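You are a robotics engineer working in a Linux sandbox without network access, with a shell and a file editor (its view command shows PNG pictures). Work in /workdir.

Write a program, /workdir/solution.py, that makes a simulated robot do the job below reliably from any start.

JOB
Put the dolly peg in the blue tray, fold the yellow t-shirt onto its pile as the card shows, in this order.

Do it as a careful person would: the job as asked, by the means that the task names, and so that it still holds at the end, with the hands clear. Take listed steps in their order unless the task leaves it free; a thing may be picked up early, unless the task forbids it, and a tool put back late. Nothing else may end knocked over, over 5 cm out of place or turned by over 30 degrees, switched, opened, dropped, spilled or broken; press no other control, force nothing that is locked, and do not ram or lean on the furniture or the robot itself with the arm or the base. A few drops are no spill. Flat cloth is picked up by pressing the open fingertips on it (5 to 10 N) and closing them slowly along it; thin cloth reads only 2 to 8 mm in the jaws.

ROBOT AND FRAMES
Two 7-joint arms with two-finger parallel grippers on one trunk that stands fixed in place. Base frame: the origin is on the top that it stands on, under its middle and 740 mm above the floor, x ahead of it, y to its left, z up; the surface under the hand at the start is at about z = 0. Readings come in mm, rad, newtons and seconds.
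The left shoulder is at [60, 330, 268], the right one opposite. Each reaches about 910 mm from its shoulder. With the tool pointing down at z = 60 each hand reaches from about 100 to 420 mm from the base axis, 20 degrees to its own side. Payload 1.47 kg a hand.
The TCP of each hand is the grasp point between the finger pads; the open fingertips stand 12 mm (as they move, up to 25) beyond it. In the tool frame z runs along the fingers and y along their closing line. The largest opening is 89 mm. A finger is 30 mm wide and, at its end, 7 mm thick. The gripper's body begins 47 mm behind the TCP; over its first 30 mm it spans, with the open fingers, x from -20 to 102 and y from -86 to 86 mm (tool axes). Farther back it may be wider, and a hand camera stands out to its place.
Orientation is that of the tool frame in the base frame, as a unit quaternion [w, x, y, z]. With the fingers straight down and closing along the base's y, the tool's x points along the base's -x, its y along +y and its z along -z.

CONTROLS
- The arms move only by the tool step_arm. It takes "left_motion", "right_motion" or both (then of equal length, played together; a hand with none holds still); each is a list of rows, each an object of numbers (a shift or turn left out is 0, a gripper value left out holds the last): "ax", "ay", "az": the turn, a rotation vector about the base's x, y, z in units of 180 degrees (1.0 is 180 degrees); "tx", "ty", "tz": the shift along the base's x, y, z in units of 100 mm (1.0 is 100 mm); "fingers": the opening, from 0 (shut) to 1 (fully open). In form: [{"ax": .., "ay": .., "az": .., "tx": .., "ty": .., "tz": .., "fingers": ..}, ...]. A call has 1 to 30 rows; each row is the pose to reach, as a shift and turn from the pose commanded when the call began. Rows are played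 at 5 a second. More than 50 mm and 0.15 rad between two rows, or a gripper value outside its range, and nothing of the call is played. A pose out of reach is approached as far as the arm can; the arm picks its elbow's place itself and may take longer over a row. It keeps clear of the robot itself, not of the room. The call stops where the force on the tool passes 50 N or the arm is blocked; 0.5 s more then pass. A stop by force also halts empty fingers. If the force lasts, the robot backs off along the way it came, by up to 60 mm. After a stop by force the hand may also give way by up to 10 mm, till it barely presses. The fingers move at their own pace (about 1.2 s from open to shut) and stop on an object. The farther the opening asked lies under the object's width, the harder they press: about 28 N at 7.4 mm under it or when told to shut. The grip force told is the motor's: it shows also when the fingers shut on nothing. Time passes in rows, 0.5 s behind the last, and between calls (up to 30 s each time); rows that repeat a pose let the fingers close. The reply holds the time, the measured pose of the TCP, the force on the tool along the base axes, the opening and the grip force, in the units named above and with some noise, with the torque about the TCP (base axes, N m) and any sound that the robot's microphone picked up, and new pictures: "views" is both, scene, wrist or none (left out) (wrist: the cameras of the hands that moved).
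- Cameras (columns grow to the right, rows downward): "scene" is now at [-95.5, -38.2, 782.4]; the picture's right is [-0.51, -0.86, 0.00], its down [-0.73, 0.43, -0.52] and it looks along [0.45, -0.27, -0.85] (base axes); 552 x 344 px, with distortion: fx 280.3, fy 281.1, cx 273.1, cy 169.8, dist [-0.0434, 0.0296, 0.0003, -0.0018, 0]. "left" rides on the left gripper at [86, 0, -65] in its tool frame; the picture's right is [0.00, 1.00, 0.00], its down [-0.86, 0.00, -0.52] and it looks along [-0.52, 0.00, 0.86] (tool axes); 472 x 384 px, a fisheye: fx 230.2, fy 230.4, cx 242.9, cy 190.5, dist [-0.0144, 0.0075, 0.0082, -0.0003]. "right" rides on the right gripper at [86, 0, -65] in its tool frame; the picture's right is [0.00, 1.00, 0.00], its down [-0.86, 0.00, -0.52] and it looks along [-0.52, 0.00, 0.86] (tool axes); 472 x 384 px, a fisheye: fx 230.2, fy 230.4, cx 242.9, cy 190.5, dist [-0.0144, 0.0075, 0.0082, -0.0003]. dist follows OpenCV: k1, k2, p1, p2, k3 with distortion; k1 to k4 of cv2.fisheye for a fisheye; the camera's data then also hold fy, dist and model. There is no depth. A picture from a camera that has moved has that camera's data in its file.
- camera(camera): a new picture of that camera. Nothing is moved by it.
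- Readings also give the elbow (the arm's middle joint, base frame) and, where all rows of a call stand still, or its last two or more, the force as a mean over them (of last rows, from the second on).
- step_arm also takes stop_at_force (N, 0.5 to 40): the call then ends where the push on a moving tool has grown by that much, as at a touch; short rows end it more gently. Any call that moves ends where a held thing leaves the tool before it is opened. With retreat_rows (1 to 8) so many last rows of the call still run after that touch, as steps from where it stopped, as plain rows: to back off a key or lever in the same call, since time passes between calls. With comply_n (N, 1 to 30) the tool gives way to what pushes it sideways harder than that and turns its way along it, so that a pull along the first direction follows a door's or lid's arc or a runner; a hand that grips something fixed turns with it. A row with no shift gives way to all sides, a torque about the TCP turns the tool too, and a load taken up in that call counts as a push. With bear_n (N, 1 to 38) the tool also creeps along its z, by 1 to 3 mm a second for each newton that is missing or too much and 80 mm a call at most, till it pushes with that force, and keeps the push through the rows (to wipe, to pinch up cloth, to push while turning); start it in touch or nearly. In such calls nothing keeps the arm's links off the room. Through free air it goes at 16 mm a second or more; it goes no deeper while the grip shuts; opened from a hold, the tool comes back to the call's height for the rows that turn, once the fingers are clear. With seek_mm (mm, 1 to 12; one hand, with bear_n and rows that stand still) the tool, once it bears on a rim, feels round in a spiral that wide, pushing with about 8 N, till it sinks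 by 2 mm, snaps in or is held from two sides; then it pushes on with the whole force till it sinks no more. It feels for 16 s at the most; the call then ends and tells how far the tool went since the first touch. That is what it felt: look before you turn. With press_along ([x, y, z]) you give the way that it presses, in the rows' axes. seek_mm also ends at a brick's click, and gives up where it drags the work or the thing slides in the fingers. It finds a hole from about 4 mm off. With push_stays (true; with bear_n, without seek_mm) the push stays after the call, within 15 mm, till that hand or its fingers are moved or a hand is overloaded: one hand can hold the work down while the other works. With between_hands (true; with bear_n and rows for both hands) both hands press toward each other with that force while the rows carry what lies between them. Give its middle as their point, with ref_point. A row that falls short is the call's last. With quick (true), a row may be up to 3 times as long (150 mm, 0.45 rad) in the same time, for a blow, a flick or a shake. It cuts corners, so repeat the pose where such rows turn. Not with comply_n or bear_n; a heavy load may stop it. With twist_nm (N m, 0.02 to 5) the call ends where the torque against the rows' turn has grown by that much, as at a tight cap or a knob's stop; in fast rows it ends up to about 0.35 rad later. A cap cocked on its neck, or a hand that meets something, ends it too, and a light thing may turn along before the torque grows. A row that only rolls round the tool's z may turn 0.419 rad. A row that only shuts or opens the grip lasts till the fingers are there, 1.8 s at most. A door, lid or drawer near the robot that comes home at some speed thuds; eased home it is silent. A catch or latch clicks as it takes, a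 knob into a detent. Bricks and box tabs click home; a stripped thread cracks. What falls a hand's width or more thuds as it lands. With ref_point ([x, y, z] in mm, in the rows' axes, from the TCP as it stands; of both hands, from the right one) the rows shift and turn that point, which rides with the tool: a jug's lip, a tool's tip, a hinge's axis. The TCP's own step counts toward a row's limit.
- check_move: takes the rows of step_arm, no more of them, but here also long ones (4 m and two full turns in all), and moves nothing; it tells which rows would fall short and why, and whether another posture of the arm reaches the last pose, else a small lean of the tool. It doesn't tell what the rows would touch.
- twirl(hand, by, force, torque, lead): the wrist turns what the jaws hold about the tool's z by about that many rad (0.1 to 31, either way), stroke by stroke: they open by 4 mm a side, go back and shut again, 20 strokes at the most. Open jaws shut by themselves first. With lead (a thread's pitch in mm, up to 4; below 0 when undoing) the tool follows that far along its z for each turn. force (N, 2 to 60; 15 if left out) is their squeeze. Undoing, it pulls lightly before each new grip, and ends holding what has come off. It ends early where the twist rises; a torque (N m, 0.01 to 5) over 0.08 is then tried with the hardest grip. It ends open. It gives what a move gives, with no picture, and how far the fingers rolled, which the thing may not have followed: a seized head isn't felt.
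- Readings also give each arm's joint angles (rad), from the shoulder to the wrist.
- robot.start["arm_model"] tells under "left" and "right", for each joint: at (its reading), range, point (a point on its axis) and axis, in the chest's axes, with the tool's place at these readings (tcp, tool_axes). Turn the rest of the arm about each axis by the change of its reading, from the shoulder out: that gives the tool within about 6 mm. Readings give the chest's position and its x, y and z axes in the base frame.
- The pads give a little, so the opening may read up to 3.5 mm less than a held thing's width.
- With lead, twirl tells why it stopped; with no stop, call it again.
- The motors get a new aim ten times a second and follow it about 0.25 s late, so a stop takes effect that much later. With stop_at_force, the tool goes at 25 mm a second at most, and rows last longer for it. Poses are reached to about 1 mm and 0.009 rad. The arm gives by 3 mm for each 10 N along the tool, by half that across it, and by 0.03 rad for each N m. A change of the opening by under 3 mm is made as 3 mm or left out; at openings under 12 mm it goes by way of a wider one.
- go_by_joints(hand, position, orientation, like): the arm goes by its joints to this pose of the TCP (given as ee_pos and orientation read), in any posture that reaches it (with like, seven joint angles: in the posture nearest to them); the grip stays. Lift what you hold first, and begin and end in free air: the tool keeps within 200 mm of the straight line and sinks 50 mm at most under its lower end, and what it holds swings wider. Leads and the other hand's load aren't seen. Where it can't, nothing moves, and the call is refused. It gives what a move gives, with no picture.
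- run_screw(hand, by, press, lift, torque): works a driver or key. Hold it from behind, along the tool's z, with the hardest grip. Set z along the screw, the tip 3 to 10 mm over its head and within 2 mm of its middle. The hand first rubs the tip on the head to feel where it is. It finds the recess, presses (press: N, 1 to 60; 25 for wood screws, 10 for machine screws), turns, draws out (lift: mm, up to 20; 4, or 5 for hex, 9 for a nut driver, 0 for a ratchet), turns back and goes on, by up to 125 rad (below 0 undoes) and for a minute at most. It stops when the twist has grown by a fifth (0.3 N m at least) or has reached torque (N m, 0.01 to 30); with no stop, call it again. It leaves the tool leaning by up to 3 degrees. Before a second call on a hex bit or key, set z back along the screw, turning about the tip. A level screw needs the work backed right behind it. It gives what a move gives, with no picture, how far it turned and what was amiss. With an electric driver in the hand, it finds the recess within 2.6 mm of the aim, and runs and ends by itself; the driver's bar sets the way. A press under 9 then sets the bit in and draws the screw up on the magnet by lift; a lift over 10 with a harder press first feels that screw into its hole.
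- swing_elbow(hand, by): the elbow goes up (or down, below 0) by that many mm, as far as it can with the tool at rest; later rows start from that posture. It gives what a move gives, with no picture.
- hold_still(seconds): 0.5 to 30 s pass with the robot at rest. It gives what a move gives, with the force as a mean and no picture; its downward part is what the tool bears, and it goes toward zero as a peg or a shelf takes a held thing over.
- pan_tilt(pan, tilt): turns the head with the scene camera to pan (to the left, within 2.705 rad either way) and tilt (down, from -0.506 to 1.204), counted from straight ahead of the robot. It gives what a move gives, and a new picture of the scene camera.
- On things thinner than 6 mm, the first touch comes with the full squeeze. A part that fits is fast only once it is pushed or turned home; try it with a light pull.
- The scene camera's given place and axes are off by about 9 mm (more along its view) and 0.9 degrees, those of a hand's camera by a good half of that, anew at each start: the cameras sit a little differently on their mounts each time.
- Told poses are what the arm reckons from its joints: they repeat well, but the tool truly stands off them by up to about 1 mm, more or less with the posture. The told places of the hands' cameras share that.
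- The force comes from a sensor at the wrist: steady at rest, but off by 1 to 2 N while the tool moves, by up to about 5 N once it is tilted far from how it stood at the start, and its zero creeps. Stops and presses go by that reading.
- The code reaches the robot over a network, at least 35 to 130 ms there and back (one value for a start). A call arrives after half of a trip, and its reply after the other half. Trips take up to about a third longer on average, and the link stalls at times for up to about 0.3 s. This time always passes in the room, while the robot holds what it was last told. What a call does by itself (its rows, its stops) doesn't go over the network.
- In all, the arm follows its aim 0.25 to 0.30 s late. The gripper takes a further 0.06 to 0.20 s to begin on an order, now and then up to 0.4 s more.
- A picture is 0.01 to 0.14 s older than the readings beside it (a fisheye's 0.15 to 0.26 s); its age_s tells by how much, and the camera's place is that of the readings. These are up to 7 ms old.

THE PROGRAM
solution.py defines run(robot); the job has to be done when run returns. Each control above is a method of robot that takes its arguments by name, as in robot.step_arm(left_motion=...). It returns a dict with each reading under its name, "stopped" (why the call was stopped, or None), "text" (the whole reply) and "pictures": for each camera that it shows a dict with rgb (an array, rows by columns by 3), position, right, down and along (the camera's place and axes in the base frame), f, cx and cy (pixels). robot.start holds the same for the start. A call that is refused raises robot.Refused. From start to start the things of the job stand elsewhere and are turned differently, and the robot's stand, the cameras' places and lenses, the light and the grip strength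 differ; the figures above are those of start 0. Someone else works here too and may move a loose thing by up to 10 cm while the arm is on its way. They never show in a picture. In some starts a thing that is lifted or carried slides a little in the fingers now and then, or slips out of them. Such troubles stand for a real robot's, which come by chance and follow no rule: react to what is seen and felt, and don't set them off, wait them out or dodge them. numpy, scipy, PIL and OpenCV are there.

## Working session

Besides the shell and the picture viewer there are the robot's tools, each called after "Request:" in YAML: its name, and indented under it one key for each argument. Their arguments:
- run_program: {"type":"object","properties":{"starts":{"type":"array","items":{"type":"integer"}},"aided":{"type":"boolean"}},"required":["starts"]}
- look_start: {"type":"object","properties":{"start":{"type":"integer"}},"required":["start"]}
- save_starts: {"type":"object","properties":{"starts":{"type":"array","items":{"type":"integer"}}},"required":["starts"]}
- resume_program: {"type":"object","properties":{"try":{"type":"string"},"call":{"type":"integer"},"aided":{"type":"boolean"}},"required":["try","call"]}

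Start 0 reads:
time: 0.0
left_ee_pos: [456.7, -74.5, 267.6]
left_orientation: [0.0, 0.0, 1.0, 0.0]
left_force: [0.0, 0.0, 0.0]
left_wrist_torque: [0.0, 0.0, 0.0]
left_width: 88.8
left_gripper_force: 0.0
left_joint angles: [0.777, 0.311, 0.021, 1.529, -0.007, 1.3, -2.342]
left_elbow: [158.8, 230.9, 531.1]
right_ee_pos: [421.3, -483.2, 254.0]
right_orientation: [0.001, -0.001, 1.0, -0.003]
right_force: [0.0, 0.0, 0.0]
right_wrist_torque: [0.0, 0.0, 0.0]
right_width: 88.8
right_gripper_force: 0.0
right_joint angles: [-1.244, -0.391, 0.745, 2.244, 0.278, 1.199, 2.501]
right_elbow: [69.0, -245.9, 554.0]
chest position: [0.0, -0.1, 268.1]
chest axes: [[1.0, -0.0002, 0.0], [0.0002, 1.0, 0.0], [0.0, 0.0, 1.0]]
head pan, tilt: [-0.534, 1.021]
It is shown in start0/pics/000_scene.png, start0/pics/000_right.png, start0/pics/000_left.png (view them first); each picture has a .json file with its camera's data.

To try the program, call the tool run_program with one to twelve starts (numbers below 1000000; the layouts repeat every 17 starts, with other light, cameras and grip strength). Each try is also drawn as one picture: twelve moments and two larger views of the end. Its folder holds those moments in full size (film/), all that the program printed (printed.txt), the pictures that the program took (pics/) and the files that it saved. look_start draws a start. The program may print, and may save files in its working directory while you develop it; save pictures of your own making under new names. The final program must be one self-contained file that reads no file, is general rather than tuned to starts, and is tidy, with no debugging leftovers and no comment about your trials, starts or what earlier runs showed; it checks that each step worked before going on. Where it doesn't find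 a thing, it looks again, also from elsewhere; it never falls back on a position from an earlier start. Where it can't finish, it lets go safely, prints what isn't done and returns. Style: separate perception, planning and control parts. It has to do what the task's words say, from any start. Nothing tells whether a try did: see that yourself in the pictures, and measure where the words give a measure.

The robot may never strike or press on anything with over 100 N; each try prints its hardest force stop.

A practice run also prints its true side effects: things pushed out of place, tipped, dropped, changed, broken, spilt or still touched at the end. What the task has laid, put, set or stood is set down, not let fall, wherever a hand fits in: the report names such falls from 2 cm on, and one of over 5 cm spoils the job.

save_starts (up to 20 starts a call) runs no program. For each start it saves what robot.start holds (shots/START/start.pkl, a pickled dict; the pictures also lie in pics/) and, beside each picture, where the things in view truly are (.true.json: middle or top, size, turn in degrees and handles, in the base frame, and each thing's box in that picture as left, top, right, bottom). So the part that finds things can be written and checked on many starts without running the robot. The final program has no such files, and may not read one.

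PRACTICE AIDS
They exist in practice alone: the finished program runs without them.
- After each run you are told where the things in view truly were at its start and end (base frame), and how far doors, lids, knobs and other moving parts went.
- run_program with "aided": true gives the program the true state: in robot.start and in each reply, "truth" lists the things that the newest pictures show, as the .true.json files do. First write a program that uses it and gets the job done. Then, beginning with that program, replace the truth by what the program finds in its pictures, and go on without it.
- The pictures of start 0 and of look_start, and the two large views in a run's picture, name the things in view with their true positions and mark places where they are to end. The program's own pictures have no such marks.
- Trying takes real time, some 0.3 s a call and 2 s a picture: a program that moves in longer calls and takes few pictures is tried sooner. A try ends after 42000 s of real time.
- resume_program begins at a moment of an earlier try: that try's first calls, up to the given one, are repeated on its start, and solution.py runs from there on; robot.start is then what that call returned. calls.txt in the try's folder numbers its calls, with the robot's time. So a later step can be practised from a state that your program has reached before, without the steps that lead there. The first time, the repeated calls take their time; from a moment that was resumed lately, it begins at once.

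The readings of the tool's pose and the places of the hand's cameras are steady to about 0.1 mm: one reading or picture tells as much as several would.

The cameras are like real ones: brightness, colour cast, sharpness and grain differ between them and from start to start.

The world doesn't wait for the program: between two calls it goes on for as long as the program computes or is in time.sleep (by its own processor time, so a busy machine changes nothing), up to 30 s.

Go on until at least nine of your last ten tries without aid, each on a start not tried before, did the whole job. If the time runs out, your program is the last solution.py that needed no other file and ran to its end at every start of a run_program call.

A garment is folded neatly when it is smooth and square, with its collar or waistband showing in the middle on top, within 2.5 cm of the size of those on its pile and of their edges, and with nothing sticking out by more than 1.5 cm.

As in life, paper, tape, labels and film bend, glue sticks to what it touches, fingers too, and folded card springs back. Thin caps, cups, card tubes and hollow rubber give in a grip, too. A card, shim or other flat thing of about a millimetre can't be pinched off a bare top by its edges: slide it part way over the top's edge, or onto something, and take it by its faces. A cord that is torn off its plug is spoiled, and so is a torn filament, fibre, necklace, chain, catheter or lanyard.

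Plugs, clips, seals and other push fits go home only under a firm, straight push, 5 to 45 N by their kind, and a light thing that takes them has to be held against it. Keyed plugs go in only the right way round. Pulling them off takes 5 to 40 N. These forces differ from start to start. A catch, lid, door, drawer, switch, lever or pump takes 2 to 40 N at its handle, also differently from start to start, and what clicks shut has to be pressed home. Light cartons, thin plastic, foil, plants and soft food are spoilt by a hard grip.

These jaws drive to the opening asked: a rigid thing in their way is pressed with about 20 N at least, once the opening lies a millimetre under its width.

```bash
cd /workdir; ls -laR . | head -50; cat start0/pics/*.json; nproc; free -g; python3 -c "import numpy, scipy, cv2, PIL; print(numpy.__version__, scipy.__version__, cv2.__version__, PIL.__version__)"
```

```text
.:
total 16
drwxr-xr-x  4 agent agent 4096 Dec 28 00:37 .
drwxr-xr-x 22 root  root  4096 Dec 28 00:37 ..
drwxr-xr-x  2 agent agent 4096 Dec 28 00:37 pics
drwxr-xr-x  3 agent agent 4096 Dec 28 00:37 start0

./pics:
total 8
drwxr-xr-x 2 agent agent 4096 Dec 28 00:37 .
drwxr-xr-x 4 agent agent 4096 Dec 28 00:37 ..

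./start0:
total 12
drwxr-xr-x 3 agent agent 4096 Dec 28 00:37 .
drwxr-xr-x 4 agent agent 4096 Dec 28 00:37 ..
drwxr-xr-x 2 agent agent 4096 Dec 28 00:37 pics

./start0/pics:
total 904
drwxr-xr-x 2 agent agent   4096 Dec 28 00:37 .
drwxr-xr-x 3 agent agent   4096 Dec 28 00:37 ..
-rw-r--r-- 1 agent agent    268 Jan  1  1970 000_left.json
-rw-r--r-- 1 agent agent 277165 Jan  1  1970 000_left.png
-rw-r--r-- 1 agent agent    271 Jan  1  1970 000_right.json
-rw-r--r-- 1 agent agent 320728 Jan  1  1970 000_right.png
-rw-r--r-- 1 agent agent    274 Jan  1  1970 000_scene.json
-rw-r--r-- 1 agent agent 299087 Jan  1  1970 000_scene.png
{"position": [370.4, -73.4, 331.2], "right": [-0.0003, 1.0, -0.0002], "down": [0.8553, 0.0003, 0.5181], "along": [0.5181, -0.0, -0.8553], "f": 230.2, "cx": 242.9, "cy": 190.5, "fy": 230.4, "dist": [-0.0144, 0.0075, 0.0082, -0.0003], "model": "fisheye", "age_s": 0.158}{"position": [334.5, -482.9, 318.4], "right": [-0.0017, 1.0, -0.0049], "down": [0.8542, 0.004, 0.5198], "along": [0.5199, -0.0033, -0.8542], "f": 230.2, "cx": 242.9, "cy": 190.5, "fy": 230.4, "dist": [-0.0144, 0.0075, 0.0082, -0.0003], "model": "fisheye", "age_s": 0.231}{"position": [-95.5, -38.2, 782.4], "right": [-0.5088, -0.8609, 0.0], "down": [-0.7343, 0.4341, -0.5219], "along": [0.4492, -0.2655, -0.853], "f": 280.3, "cx": 273.1, "cy": 169.8, "fy": 281.1, "dist": [-0.0434, 0.0296, 0.0003, -0.0018, 0], "model": "radial", "age_s": 0.043}2
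               total        used        free      shared  buff/cache   available
Mem:               3           0           3           0           0           3
Swap:              0           0           0
2.3.5 1.16.1 4.12.0 12.3.0
```

View /workdir/start0/pics/000_scene.png

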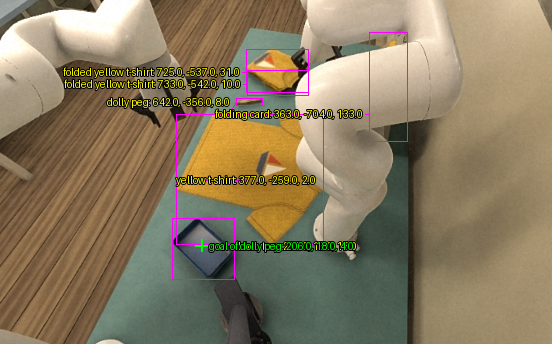

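View /workdir/start0/pics/000_right.png

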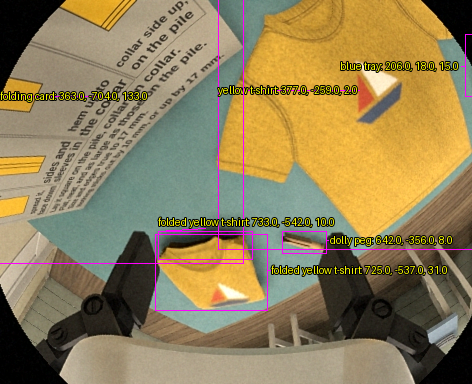

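View /workdir/start0/pics/000_left.png

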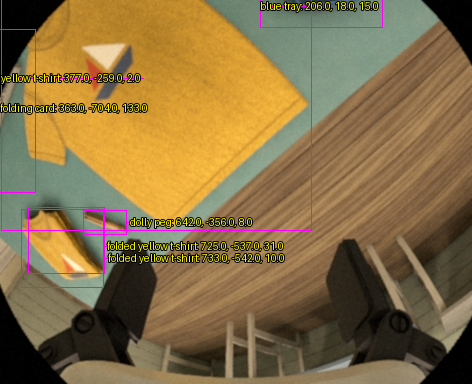

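Request:
save_starts:
  starts: [0,1,2,3,4,5,6,7,8,9,10,11,12,13,14,15,16]

```text
shots/0: start.pkl, pics/000_scene.true.json, pics/000_right.true.json, pics/000_left.true.json
shots/1: start.pkl, pics/000_scene.true.json, pics/000_right.true.json, pics/000_left.true.json
shots/2: start.pkl, pics/000_scene.true.json, pics/000_right.true.json, pics/000_left.true.json
shots/3: start.pkl, pics/000_scene.true.json, pics/000_right.true.json, pics/000_left.true.json
shots/4: start.pkl, pics/000_scene.true.json, pics/000_right.true.json, pics/000_left.true.json
shots/5: start.pkl, pics/000_scene.true.json, pics/000_right.true.json, pics/000_left.true.json
shots/6: start.pkl, pics/000_scene.true.json, pics/000_right.true.json, pics/000_left.true.json
shots/7: start.pkl, pics/000_scene.true.json, pics/000_right.true.json, pics/000_left.true.json
shots/8: start.pkl, pics/000_scene.true.json, pics/000_right.true.json, pics/000_left.true.json
shots/9: start.pkl, pics/000_scene.true.json, pics/000_right.true.json, pics/000_left.true.json
shots/10: start.pkl, pics/000_scene.true.json, pics/000_right.true.json, pics/000_left.true.json
shots/11: start.pkl, pics/000_scene.true.json, pics/000_right.true.json, pics/000_left.true.json
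shots/12: start.pkl, pics/000_scene.true.json, pics/000_right.true.json, pics/000_left.true.json
shots/13: start.pkl, pics/000_scene.true.json, pics/000_right.true.json, pics/000_left.true.json
shots/14: start.pkl, pics/000_scene.true.json, pics/000_right.true.json, pics/000_left.true.json
shots/15: start.pkl, pics/000_scene.true.json, pics/000_right.true.json, pics/000_left.true.json
shots/16: start.pkl, pics/000_scene.true.json, pics/000_right.true.json, pics/000_left.true.json
```

Request:
look_start:
  start: 1

```text
time: 0.0
left_ee_pos: [490.7, -24.7, 278.7]
left_orientation: [0.001, 0.0, 1.0, -0.001]
left_force: [0.0, 0.0, 0.0]
left_wrist_torque: [0.0, 0.0, 0.0]
left_width: 88.8
left_gripper_force: 0.1
left_joint angles: [0.447, 0.286, 0.286, 1.545, -0.082, 1.321, -2.4]
left_elbow: [171.9, 260.0, 535.1]
right_ee_pos: [319.2, -441.5, 273.6]
right_orientation: [-0.001, 0.0, 1.0, 0.0]
right_force: [0.0, 0.0, 0.0]
right_wrist_torque: [0.0, 0.0, 0.0]
right_width: 88.8
right_gripper_force: 0.0
right_joint angles: [-0.99, -0.77, 0.436, 2.487, 0.302, 1.384, 2.416]
right_elbow: [-15.1, -175.9, 512.0]
chest position: [0.1, 0.0, 268.0]
chest axes: [[1.0, -0.0002, 0.0], [0.0002, 1.0, 0.0], [0.0, 0.0, 1.0]]
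head pan, tilt: [-0.44, 0.986]
pictures: runs/002_start1/pics/000_scene.png, runs/002_start1/pics/000_right.png, runs/002_start1/pics/000_left.png
```

```bash
cd /workdir; ls shots/0/pics; cat shots/0/pics/000_scene.true.json; echo; python3 -c "
import pickle
d=pickle.load(open('shots/0/start.pkl','rb'))
for k,v in d.items():
    if k=='pictures':
        for c,p in v.items(): print(c,{a:(b if a!='rgb' else b.shape) for a,b in p.items()})
    else: print(k,':',v)
"
```

```text
000_left.json
000_left.png
000_left.true.json
000_right.json
000_right.png
000_right.true.json
000_scene.json
000_scene.png
000_scene.true.json
{"time_s": 0.0, "things": [{"name": "dolly peg", "centre": [642.0, -356.0, 8.0], "size": [100.0, 16.0, 16.0], "yaw": -111.0, "tilt": 0, "foot_top_z": [0.0, 16.0], "box": [236, 98, 262, 105]}, {"name": "dolly tray", "top": [206.0, 18.0, 4.0], "size": [94.0, 144.0], "yaw": 109.0}, {"name": "yellow t-shirt", "centre": [377.0, -259.0, 2.0], "corners": [[424.0, 22.0, 2.0], [118.0, -162.0, 3.0], [475.0, -519.0, 3.0], [659.0, -213.0, 2.0]], "top_z": 8.0, "own_corners": [[659.0, -213.0, 2.0], [424.0, 22.0, 2.0], [118.0, -162.0, 3.0], [475.0, -519.0, 3.0]], "lies_open": 1.0, "neck": [234.0, -402.0, 2.0], "box": [176, 114, 323, 244]}, {"name": "folding card", "centre": [363.0, -704.0, 133.0], "size": [420.0, 193.0, 265.0], "yaw": 128.0, "tilt": 0, "foot_top_z": [0.0, 265.0], "box": [369, 32, 407, 141]}, {"name": "blue tray", "centre": [206.0, 18.0, 15.0], "size": [100.0, 150.0, 30.0], "yaw": 109.0, "tilt": 0, "foot_top_z": [0.0, 30.0], "box": [172, 218, 234, 279]}, {"name": "folded yellow t-shirt", "centre": [725.0, -537.0, 31.0], "size": [189.0, 229.0, 21.0], "yaw": 108.0, "tilt": 0, "foot_top_z": [21.0, 42.0], "box": [246, 49, 308, 92]}, {"name": "folded yellow t-shirt",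 "centre": [733.0, -542.0, 10.0], "size": [189.0, 229.0, 21.0], "yaw": 106.0, "tilt": 0, "foot_top_z": [-2.0, 22.0], "box": [247, 70, 308, 95]}]}
stopped : None
text : time: 0.0
left_ee_pos: [456.7, -74.5, 267.6]
left_orientation: [0.0, 0.0, 1.0, 0.0]
left_force: [0.0, 0.0, 0.0]
left_wrist_torque: [0.0, 0.0, 0.0]
left_width: 88.8
left_gripper_force: 0.0
left_joint angles: [0.777, 0.311, 0.021, 1.529, -0.007, 1.3, -2.342]
left_elbow: [158.8, 230.9, 531.1]
right_ee_pos: [421.3, -483.2, 254.0]
right_orientation: [0.001, -0.001, 1.0, -0.003]
right_force: [0.0, 0.0, 0.0]
right_wrist_torque: [0.0, 0.0, 0.0]
right_width: 88.8
right_gripper_force: 0.0
right_joint angles: [-1.244, -0.391, 0.745, 2.244, 0.278, 1.199, 2.501]
right_elbow: [69.0, -245.9, 554.0]
chest position: [0.0, -0.1, 268.1]
chest axes: [[1.0, -0.0002, 0.0], [0.0002, 1.0, 0.0], [0.0, 0.0, 1.0]]
head pan, tilt: [-0.534, 1.021]
time : 0.0
left_ee_pos : [456.7, -74.5, 267.6]
left_orientation : [0.0, 0.0, 1.0, 0.0]
left_force : [0.0, 0.0, 0.0]
left_wrist_torque : [0.0, 0.0, 0.0]
left_width : 88.8
left_gripper_force : 0.0
left_joint angles : [0.777, 0.311, 0.021, 1.529, -0.007, 1.3, -2.342]
left_elbow : [158.8, 230.9, 531.1]
right_ee_pos : [421.3, -483.2, 254.0]
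right_orientation : [0.001, -0.001, 1.0, -0.003]
right_force : [0.0, 0.0, 0.0]
right_wrist_torque : [0.0, 0.0, 0.0]
right_width : 88.8
right_gripper_force : 0.0
right_joint angles : [-1.244, -0.391, 0.745, 2.244, 0.278, 1.199, 2.501]
right_elbow : [69.0, -245.9, 554.0]
chest position : [0.0, -0.1, 268.1]
chest axes : [[1.0, -0.0002, 0.0], [0.0002, 1.0, 0.0], [0.0, 0.0, 1.0]]
head pan, tilt : [-0.534, 1.021]
scene {'position': array([-95.5, -38.2, 782.4]), 'right': array([-0.5088, -0.8609,  0.    ]), 'down': array([-0.7343,  0.4341, -0.5219]), 'along': array([ 0.4492, -0.2655, -0.853 ]), 'f': 280.3, 'cx': 273.1, 'cy': 169.8, 'fy': 281.1, 'dist': array([-0.0434,  0.0296,  0.0003, -0.0018,  0.    ]), 'model': 'radial', 'age_s': 0.043, 'rgb': (344, 552, 3)}
right {'position': array([ 334.5, -482.9,  318.4]), 'right': array([-0.0017,  1.    , -0.0049]), 'down': array([0.8542, 0.004 , 0.5198]), 'along': array([ 0.5199, -0.0033, -0.8542]), 'f': 230.2, 'cx': 242.9, 'cy': 190.5, 'fy': 230.4, 'dist': array([-0.0144,  0.0075,  0.0082, -0.0003]), 'model': 'fisheye', 'age_s': 0.231, 'rgb': (384, 472, 3)}
left {'position': array([370.4, -73.4, 331.2]), 'right': array([-3.e-04,  1.e+00, -2.e-04]), 'down': array([8.553e-01, 3.000e-04, 5.181e-01]), 'along': array([ 0.5181, -0.    , -0.8553]), 'f': 230.2, 'cx': 242.9, 'cy': 190.5, 'fy': 230.4, 'dist': array([-0.0144,  0.0075,  0.0082, -0.0003]), 'model': 'fisheye', 'age_s': 0.158, 'rgb': (384, 472, 3)}
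arm_model : {'left': {'at': [0.77737, 0.31102, 0.02094, 1.52943, -0.00646, 1.30062, -2.34258], 'range': [[-3.05433, 3.05433], [-2.02458, 2.05949], [-3.05433, 3.05433], [-0.05236, 3.15905], [-3.05433, 3.05433], [-1.65806, 3.10669], [-3.05433, 3.05433]], 'point': [[60.0, 330.0, 0.0], [60.0, 330.0, 0.0], [123.9, 267.1, 279.0], [158.8, 231.3, 262.9], [403.7, -19.8, 246.4], [403.7, -19.8, 246.4], [456.8, -74.3, 149.4]], 'axis': [[0.0, 0.0, -1.0], [0.7014, 0.7128, 0.0], [-0.2181, 0.2147, -0.952], [0.7155, 0.6986, -0.0064], [-0.6721, 0.6909, 0.2664], [0.7167, 0.6974, -0.0002], [-0.0002, 0.0006, 1.0]], 'slides': [False, False, False, False, False, False, False], 'tcp': [456.8, -74.4, -0.4], 'tool_axes': [[-1.0, 0.0, -0.0002], [0.0, 1.0, -0.0006], [0.0002, -0.0006, -1.0]]}, 'right': {'at': [-1.24459, -0.39148, 0.74578, 2.24519, 0.27821, 1.19922, 2.50053], 'range': [[-3.05433, 3.05433], [-2.02458, 2.05949], [-3.05433, 3.05433], [-0.05236, 3.15905], [-3.05433, 3.05433], [-1.65806, 3.10669], [-3.05433, 3.05433]], 'point': [[60.0, -330.0, 0.0], [60.0, -330.0, 0.0], [24.2, -224.1, 270.9], [69.3, -246.4, 285.6], [359.9, -436.4, 232.4], [359.9, -436.4, 232.4], [421.1, -482.3, 135.8]], 'axis': [[0.0, 0.0, 1.0], [0.9473, 0.3205, 0.0], [-0.1223, 0.3614, 0.9243], [0.4949, 0.8295, -0.2589], [0.7483, -0.5583, -0.3583], [0.5972, 0.8021, -0.0027], [0.0025, -0.0052, -1.0]], 'slides': [False, False, False, False, False, False, False], 'tcp': [421.4, -483.1, -14.0], 'tool_axes': [[-1.0, -0.0012, -0.0025], [-0.0011, 1.0, -0.0052], [0.0025, -0.0052, -1.0]]}}
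```

```bash
cd /workdir; mkdir -p dev; cat > dev/mont.py <<'E'
import sys,cv2,numpy as np
def mont(files,out,cols=3,scale=1.0,labels=None):
    ims=[cv2.imread(f) if isinstance(f,str) else f for f in files]
    ims=[cv2.resize(i,None,fx=scale,fy=scale,interpolation=cv2.INTER_CUBIC if scale>1 else cv2.INTER_AREA) for i in ims]
    h=max(i.shape[0] for i in ims);w=max(i.shape[1] for i in ims)
    rows=(len(ims)+cols-1)//cols
    M=np.zeros((rows*h,cols*w,3),np.uint8)
    for k,i in enumerate(ims):
        r,c=divmod(k,cols);M[r*h:r*h+i.shape[0],c*w:c*w+i.shape[1]]=i
        l=labels[k] if labels else (files[k].split('/')[-1] if isinstance(files[k],str) else str(k))
        cv2.putText(M,str(l),(c*w+4,r*h+14),0,0.5,(255,255,255),1)
    cv2.imwrite(out,M)
if __name__=='__main__':
    mont(sys.argv[4:],sys.argv[1],int(sys.argv[2]),float(sys.argv[3]))
E
cd dev; python3 -c "
from mont import *
mont([f'../shots/{i}/pics/000_scene.png' for i in range(9)],'m1.png',3,1,list(range(9)))
mont([f'../shots/{i}/pics/000_scene.png' for i in range(9,17)],'m2.png',3,1,list(range(9,17)))
"
```

```text
(no output)
```

View /workdir/dev/m1.png

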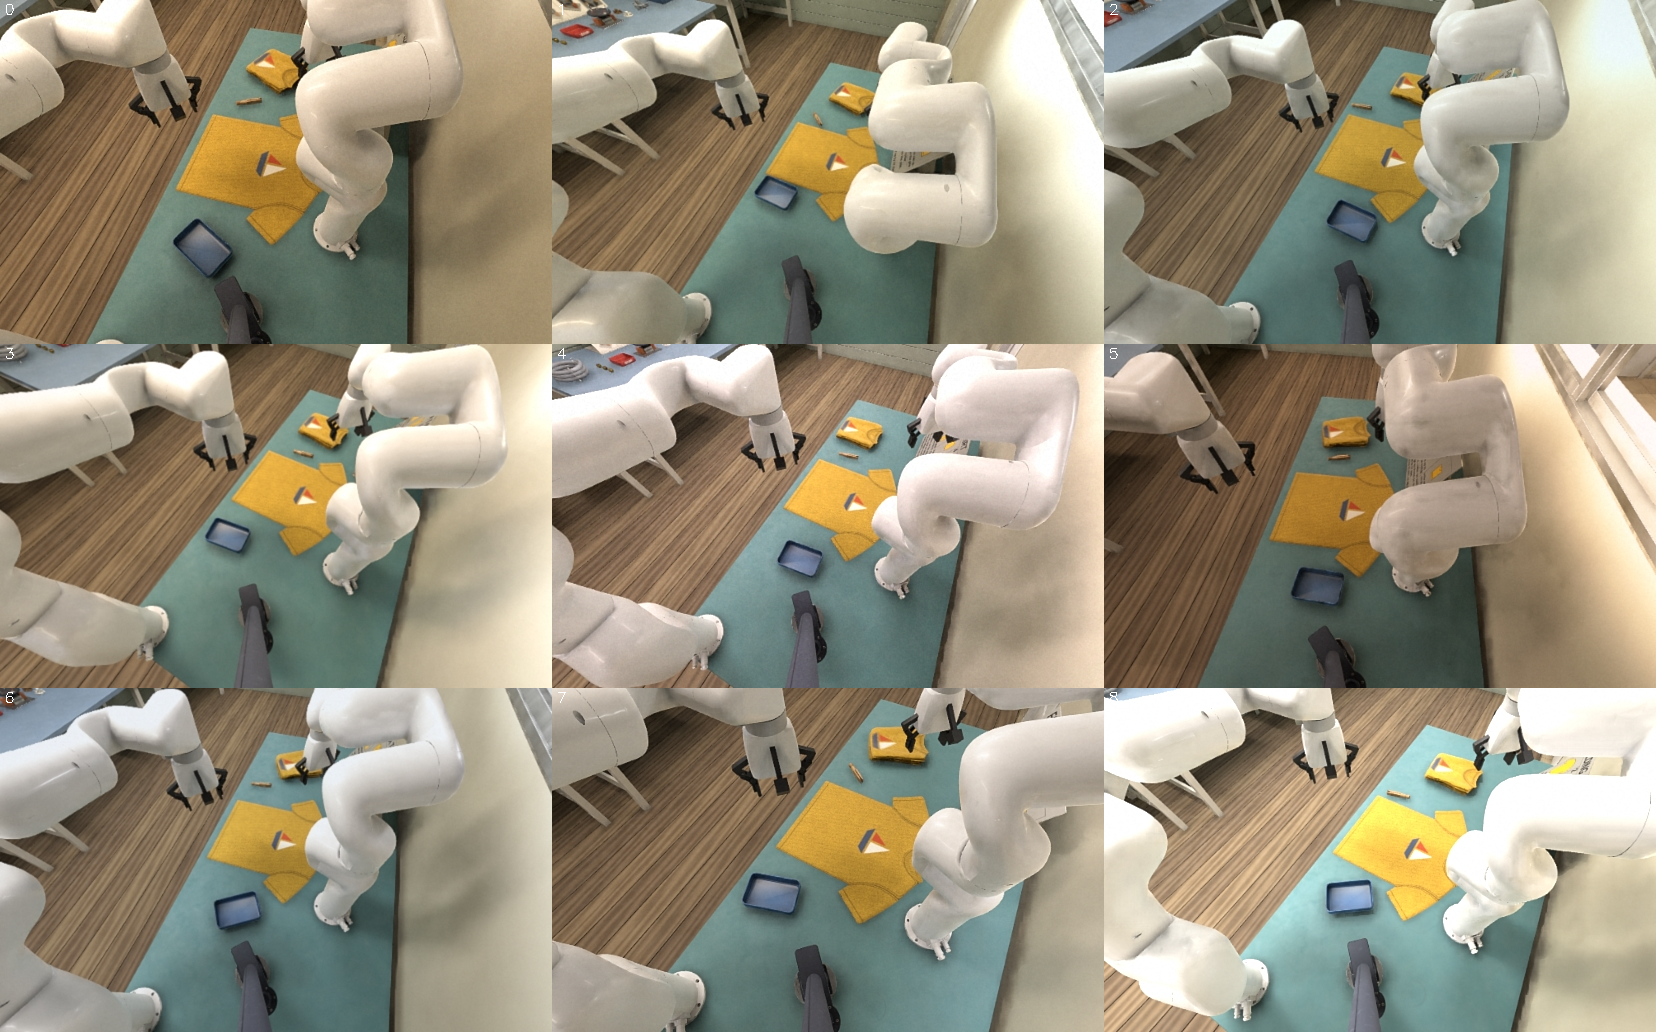

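View /workdir/dev/m2.png

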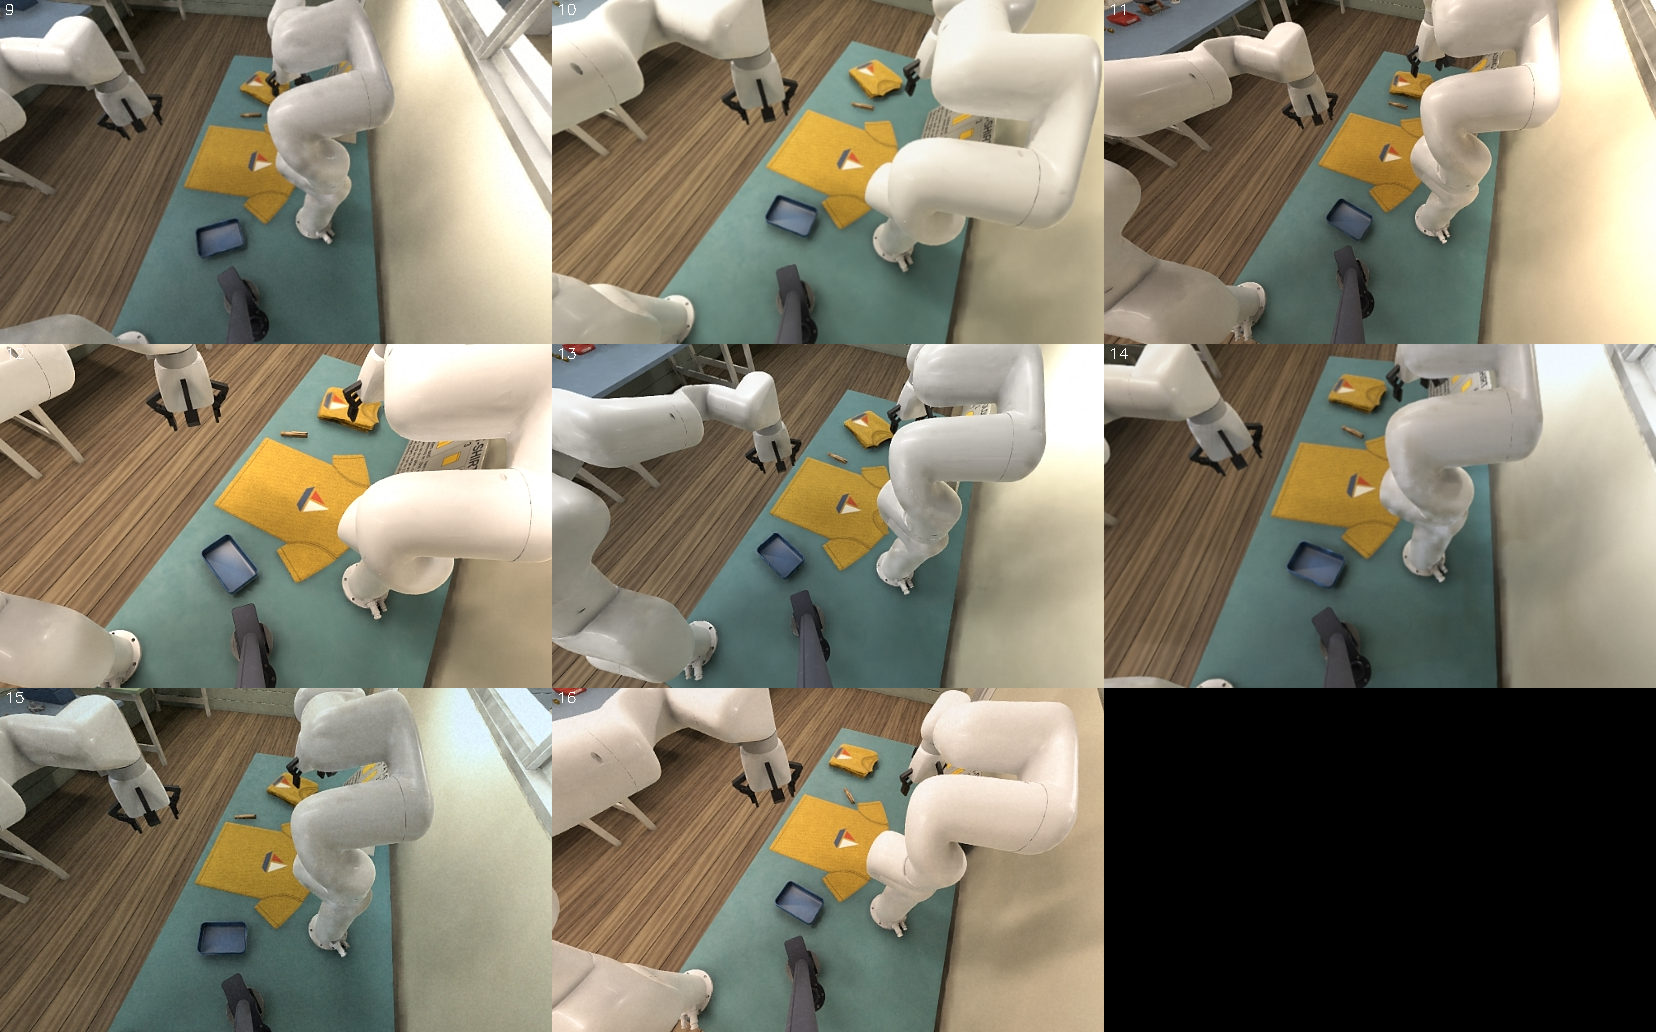

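```bash
cd /workdir; python3 -c "
import json,pickle,numpy as np
for i in range(17):
    th={}
    for c in ['scene','left','right']:
        for t in json.load(open(f'shots/{i}/pics/000_{c}.true.json'))['things']:
            th[(t['name'],tuple(t.get('centre',t.get('top'))))]=t
    d=pickle.load(open(f'shots/{i}/start.pkl','rb'))
    print('==',i,d['left_ee_pos'],d['right_ee_pos'],d['head pan, tilt'], d['pictures']['scene']['f'], d['pictures']['right']['f'],d['pictures']['scene']['rgb'].shape,d['pictures']['right']['rgb'].shape)
    for k,t in th.items():
        if k[0]=='dolly tray': continue
        if k[0]=='yellow t-shirt':
            c=np.array(t['centre']);n=np.array(t['neck']);v=n-c
            print('  ',k[0],t['centre'],'neck',t['neck'],'ang %.0f len %.0f'%(np.degrees(np.arctan2(v[1],v[0])),np.linalg.norm(v)),t['own_corners'])
        else: print('  ',k[0],t['centre'],t['size'],t['yaw'])
"
```

```text
== 0 [456.7, -74.5, 267.6] [421.3, -483.2, 254.0] [-0.534, 1.021] 280.3 230.2 (344, 552, 3) (384, 472, 3)
   dolly peg [642.0, -356.0, 8.0] [100.0, 16.0, 16.0] -111.0
   yellow t-shirt [377.0, -259.0, 2.0] neck [234.0, -402.0, 2.0] ang -135 len 202 [[659.0, -213.0, 2.0], [424.0, 22.0, 2.0], [118.0, -162.0, 3.0], [475.0, -519.0, 3.0]]
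   folding card [363.0, -704.0, 133.0] [420.0, 193.0, 265.0] 128.0
   blue tray [206.0, 18.0, 15.0] [100.0, 150.0, 30.0] 109.0
   folded yellow t-shirt [725.0, -537.0, 31.0] [189.0, 229.0, 21.0] 108.0
   folded yellow t-shirt [733.0, -542.0, 10.0] [189.0, 229.0, 21.0] 106.0
== 1 [490.7, -24.7, 278.7] [319.2, -441.5, 273.6] [-0.44, 0.986] 212.6 230.2 (344, 552, 3) (384, 472, 3)
   dolly peg [668.0, -346.0, 8.0] [100.0, 16.0, 16.0] 178.0
   yellow t-shirt [413.0, -294.0, 2.0] neck [269.0, -438.0, 2.0] ang -135 len 204 [[694.0, -248.0, 2.0], [459.0, -13.0, 2.0], [153.0, -197.0, 3.0], [510.0, -554.0, 3.0]]
   blue tray [348.0, -30.0, 15.0] [100.0, 150.0, 30.0] 130.0
   folding card [314.0, -692.0, 133.0] [420.0, 193.0, 265.0] 138.0
== 2 [456.9, -73.1, 254.0] [415.2, -487.7, 244.7] [-0.429, 1.002] 241.2 230.2 (344, 552, 3) (384, 472, 3)
   dolly peg [711.0, -318.0, 8.0] [100.0, 16.0, 16.0] -131.0
   yellow t-shirt [413.0, -294.0, 2.0] neck [269.0, -438.0, 2.0] ang -135 len 204 [[694.0, -248.0, 2.0], [459.0, -13.0, 2.0], [153.0, -197.0, 3.0], [510.0, -554.0, 3.0]]
   folding card [452.0, -780.0, 133.0] [420.0, 193.0, 265.0] 129.0
   blue tray [211.0, -72.0, 15.0] [100.0, 150.0, 30.0] 130.0
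   folded yellow t-shirt [687.0, -603.0, 31.0] [189.0, 229.0, 21.0] 130.0
   folded yellow t-shirt [687.0, -601.0, 10.0] [189.0, 229.0, 21.0] 127.0
== 3 [389.6, -38.6, 294.9] [448.3, -458.1, 256.6] [-0.286, 1.042] 226.0 230.2 (344, 552, 3) (384, 472, 3)
   dolly peg [622.0, -398.0, 8.0] [100.0, 16.0, 16.0] -128.0
   yellow t-shirt [413.0, -294.0, 2.0] neck [269.0, -438.0, 2.0] ang -135 len 204 [[694.0, -248.0, 2.0], [459.0, -13.0, 2.0], [153.0, -197.0, 3.0], [510.0, -554.0, 3.0]]
   blue tray [297.0, 28.0, 15.0] [100.0, 150.0, 30.0] 142.0
   folded yellow t-shirt [735.0, -554.0, 31.0] [189.0, 229.0, 21.0] 130.0
   folding card [478.0, -796.0, 133.0] [420.0, 193.0, 265.0] 123.0
   folded yellow t-shirt [735.0, -552.0, 10.0] [189.0, 229.0, 21.0] 127.0
== 4 [388.7, -41.6, 331.1] [370.5, -522.9, 306.8] [-0.314, 1.014] 218.9 230.2 (344, 552, 3) (384, 472, 3)
   dolly peg [665.0, -393.0, 8.0] [100.0, 16.0, 16.0] -126.0
   yellow t-shirt [413.0, -294.0, 2.0] neck [269.0, -438.0, 2.0] ang -135 len 204 [[694.0, -248.0, 2.0], [459.0, -13.0, 2.0], [153.0, -197.0, 3.0], [510.0, -554.0, 3.0]]
   folding card [465.0, -758.0, 133.0] [420.0, 193.0, 265.0] 134.0
   blue tray [212.0, -28.0, 15.0] [100.0, 150.0, 30.0] 141.0
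== 5 [462.0, -29.0, 316.5] [336.7, -455.8, 342.2] [-0.677, 0.967] 250.7 230.2 (344, 552, 3) (384, 472, 3)
   dolly peg [650.0, -437.0, 8.0] [100.0, 16.0, 16.0] -120.0
   yellow t-shirt [413.0, -294.0, 2.0] neck [269.0, -438.0, 2.0] ang -135 len 204 [[694.0, -248.0, 2.0], [459.0, -13.0, 2.0], [153.0, -197.0, 3.0], [510.0, -554.0, 3.0]]
   folding card [341.0, -692.0, 133.0] [420.0, 193.0, 265.0] 134.0
   blue tray [205.0, -67.0, 15.0] [100.0, 150.0, 30.0] 133.0
== 6 [455.5, -81.4, 287.4] [434.7, -471.0, 236.0] [-0.482, 1.031] 234.1 230.2 (344, 552, 3) (384, 472, 3)
   dolly peg [729.0, -387.0, 8.0] [100.0, 16.0, 16.0] -127.0
   yellow t-shirt [413.0, -294.0, 2.0] neck [269.0, -438.0, 2.0] ang -135 len 204 [[694.0, -248.0, 2.0], [459.0, -13.0, 2.0], [153.0, -197.0, 3.0], [510.0, -554.0, 3.0]]
   folding card [468.0, -789.0, 133.0] [420.0, 193.0, 265.0] 139.0
   blue tray [202.0, -37.0, 15.0] [100.0, 150.0, 30.0] 167.0
   folded yellow t-shirt [752.0, -619.0, 31.0] [189.0, 229.0, 21.0] 163.0
   folded yellow t-shirt [753.0, -616.0, 10.0] [189.0, 229.0, 21.0] 160.0
== 7 [390.2, -32.0, 298.8] [465.5, -440.5, 263.0] [-0.26, 1.051] 281.2 230.2 (344, 552, 3) (384, 472, 3)
   dolly peg [662.0, -327.0, 8.0] [100.0, 16.0, 16.0] -173.0
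   yellow t-shirt [377.0, -259.0, 2.0] neck [234.0, -402.0, 2.0] ang -135 len 202 [[659.0, -213.0, 2.0], [424.0, 23.0, 2.0], [118.0, -162.0, 3.0], [475.0, -519.0, 3.0]]
   blue tray [266.0, 59.0, 15.0] [100.0, 150.0, 30.0] 153.0
   folding card [360.0, -714.0, 133.0] [420.0, 193.0, 265.0] 143.0
   folded yellow t-shirt [746.0, -534.0, 31.0] [189.0, 229.0, 21.0] 161.0
   folded yellow t-shirt [748.0, -531.0, 10.0] [189.0, 229.0, 21.0] 159.0
== 8 [494.3, -31.6, 295.0] [410.2, -492.0, 307.1] [-0.253, 1.056] 249.9 230.2 (344, 552, 3) (384, 472, 3)
   dolly peg [634.0, -295.0, 8.0] [100.0, 16.0, 16.0] 58.0
   yellow t-shirt [377.0, -259.0, 2.0] neck [234.0, -402.0, 2.0] ang -135 len 202 [[659.0, -213.0, 2.0], [424.0, 22.0, 2.0], [118.0, -162.0, 3.0], [475.0, -519.0, 3.0]]
   folding card [358.0, -735.0, 133.0] [420.0, 193.0, 265.0] 129.0
   blue tray [236.0, -4.0, 15.0] [100.0, 150.0, 30.0] 171.0
   folded yellow t-shirt [682.0, -572.0, 31.0] [189.0, 229.0, 21.0] 137.0
   folded yellow t-shirt [685.0, -573.0, 10.0] [189.0, 229.0, 21.0] 134.0
== 9 [504.1, -10.9, 301.2] [424.8, -479.7, 266.9] [-0.632, 0.995] 234.9 230.2 (344, 552, 3) (384, 472, 3)
   dolly peg [630.0, -435.0, 8.0] [100.0, 16.0, 16.0] -126.0
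   yellow t-shirt [413.0, -294.0, 2.0] neck [269.0, -438.0, 2.0] ang -135 len 204 [[694.0, -248.0, 2.0], [459.0, -13.0, 2.0], [153.0, -197.0, 3.0], [510.0, -554.0, 3.0]]
   folding card [429.0, -807.0, 133.0] [420.0, 193.0, 265.0] 131.0
   folded yellow t-shirt [739.0, -597.0, 31.0] [189.0, 229.0, 21.0] 111.0
   blue tray [198.0, -33.0, 15.0] [100.0, 150.0, 30.0] 161.0
   folded yellow t-shirt [746.0, -602.0, 10.0] [189.0, 229.0, 21.0] 108.0
== 10 [387.5, -57.3, 331.6] [343.7, -483.7, 341.9] [-0.344, 1.005] 254.6 230.2 (344, 552, 3) (384, 472, 3)
   dolly peg [635.0, -478.0, 8.0] [100.0, 16.0, 16.0] -126.0
   yellow t-shirt [413.0, -294.0, 2.0] neck [269.0, -438.0, 2.0] ang -135 len 204 [[694.0, -248.0, 2.0], [459.0, -13.0, 2.0], [153.0, -197.0, 3.0], [510.0, -554.0, 3.0]]
   folding card [295.0, -668.0, 133.0] [420.0, 193.0, 265.0] 137.0
   blue tray [242.0, -54.0, 15.0] [100.0, 150.0, 30.0] 140.0
== 11 [459.1, -63.3, 250.8] [450.7, -465.3, 330.7] [-0.403, 1.023] 216.5 230.2 (344, 552, 3) (384, 472, 3)
   dolly peg [641.0, -484.0, 8.0] [100.0, 16.0, 16.0] -136.0
   yellow t-shirt [413.0, -294.0, 2.0] neck [269.0, -438.0, 2.0] ang -135 len 204 [[694.0, -248.0, 2.0], [459.0, -13.0, 2.0], [153.0, -197.0, 3.0], [510.0, -554.0, 3.0]]
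   blue tray [181.0, -54.0, 15.0] [100.0, 150.0, 30.0] 126.0
   folding card [459.0, -747.0, 133.0] [420.0, 193.0, 265.0] 133.0
   folded yellow t-shirt [733.0, -619.0, 31.0] [189.0, 229.0, 21.0] 143.0
== 12 [462.9, 4.7, 313.0] [390.1, -406.5, 304.7] [-0.271, 1.049] 291.2 230.2 (344, 552, 3) (384, 472, 3)
   dolly peg [639.0, -313.0, 8.0] [100.0, 16.0, 16.0] -111.0
   yellow t-shirt [377.0, -259.0, 2.0] neck [234.0, -402.0, 2.0] ang -135 len 202 [[659.0, -213.0, 2.0], [424.0, 22.0, 2.0], [118.0, -162.0, 3.0], [475.0, -519.0, 3.0]]
   folding card [316.0, -659.0, 133.0] [420.0, 193.0, 265.0] 134.0
   blue tray [217.0, 12.0, 15.0] [100.0, 150.0, 30.0] 113.0
   folded yellow t-shirt [698.0, -562.0, 31.0] [189.0, 229.0, 21.0] 147.0
== 13 [458.9, -58.1, 212.5] [423.7, -498.8, 270.2] [-0.354, 1.03] 232.7 230.2 (344, 552, 3) (384, 472, 3)
   dolly peg [600.0, -334.0, 8.0] [100.0, 16.0, 16.0] -145.0
   yellow t-shirt [377.0, -259.0, 2.0] neck [234.0, -402.0, 2.0] ang -135 len 202 [[659.0, -213.0, 2.0], [424.0, 22.0, 2.0], [118.0, -162.0, 3.0], [475.0, -519.0, 3.0]]
   folding card [370.0, -722.0, 133.0] [420.0, 193.0, 265.0] 133.0
   blue tray [236.0, 24.0, 15.0] [100.0, 150.0, 30.0] 117.0
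   folded yellow t-shirt [708.0, -550.0, 31.0] [189.0, 229.0, 21.0] 103.0
   folded yellow t-shirt [715.0, -554.0, 10.0] [189.0, 229.0, 21.0] 100.0
== 14 [461.8, -26.6, 266.9] [386.6, -510.9, 303.8] [-0.635, 1.049] 279.6 230.2 (344, 552, 3) (384, 472, 3)
   dolly peg [615.0, -438.0, 8.0] [100.0, 16.0, 16.0] -159.0
   yellow t-shirt [413.0, -294.0, 2.0] neck [269.0, -438.0, 2.0] ang -135 len 204 [[694.0, -248.0, 2.0], [459.0, -13.0, 2.0], [153.0, -197.0, 3.0], [510.0, -554.0, 3.0]]
   blue tray [222.0, -54.0, 15.0] [100.0, 150.0, 30.0] 123.0
   folding card [450.0, -814.0, 133.0] [420.0, 193.0, 265.0] 138.0
== 15 [462.5, -8.5, 339.2] [426.9, -477.8, 310.8] [-0.536, 0.948] 240.3 230.2 (344, 552, 3) (384, 472, 3)
   dolly peg [670.0, -335.0, 8.0] [100.0, 16.0, 16.0] -120.0
   yellow t-shirt [413.0, -294.0, 2.0] neck [269.0, -438.0, 2.0] ang -135 len 204 [[694.0, -248.0, 2.0], [459.0, -13.0, 2.0], [153.0, -197.0, 3.0], [510.0, -554.0, 3.0]]
   folding card [414.0, -779.0, 133.0] [420.0, 193.0, 265.0] 130.0
   folded yellow t-shirt [700.0, -620.0, 31.0] [189.0, 229.0, 21.0] 114.0
   blue tray [212.0, -24.0, 15.0] [100.0, 150.0, 30.0] 150.0
   folded yellow t-shirt [707.0, -624.0, 10.0] [189.0, 229.0, 21.0] 112.0
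== 16 [383.8, -76.9, 339.6] [355.3, -548.1, 233.7] [-0.382, 1.023] 232.4 230.2 (344, 552, 3) (384, 472, 3)
   dolly peg [600.0, -433.0, 8.0] [100.0, 16.0, 16.0] 178.0
   yellow t-shirt [413.0, -294.0, 2.0] neck [269.0, -438.0, 2.0] ang -135 len 204 [[694.0, -248.0, 2.0], [459.0, -13.0, 2.0], [153.0, -197.0, 3.0], [510.0, -554.0, 3.0]]
   folding card [378.0, -759.0, 133.0] [420.0, 193.0, 265.0] 135.0
   blue tray [200.0, -55.0, 15.0] [100.0, 150.0, 30.0] 128.0
```

```bash
cd /workdir/dev; python3 -c "
from mont import *
mont([f'../shots/{i}/pics/000_right.png' for i in range(12)],'m1.png',4,1,list(range(12)))
"
```

```text
(no output)
```

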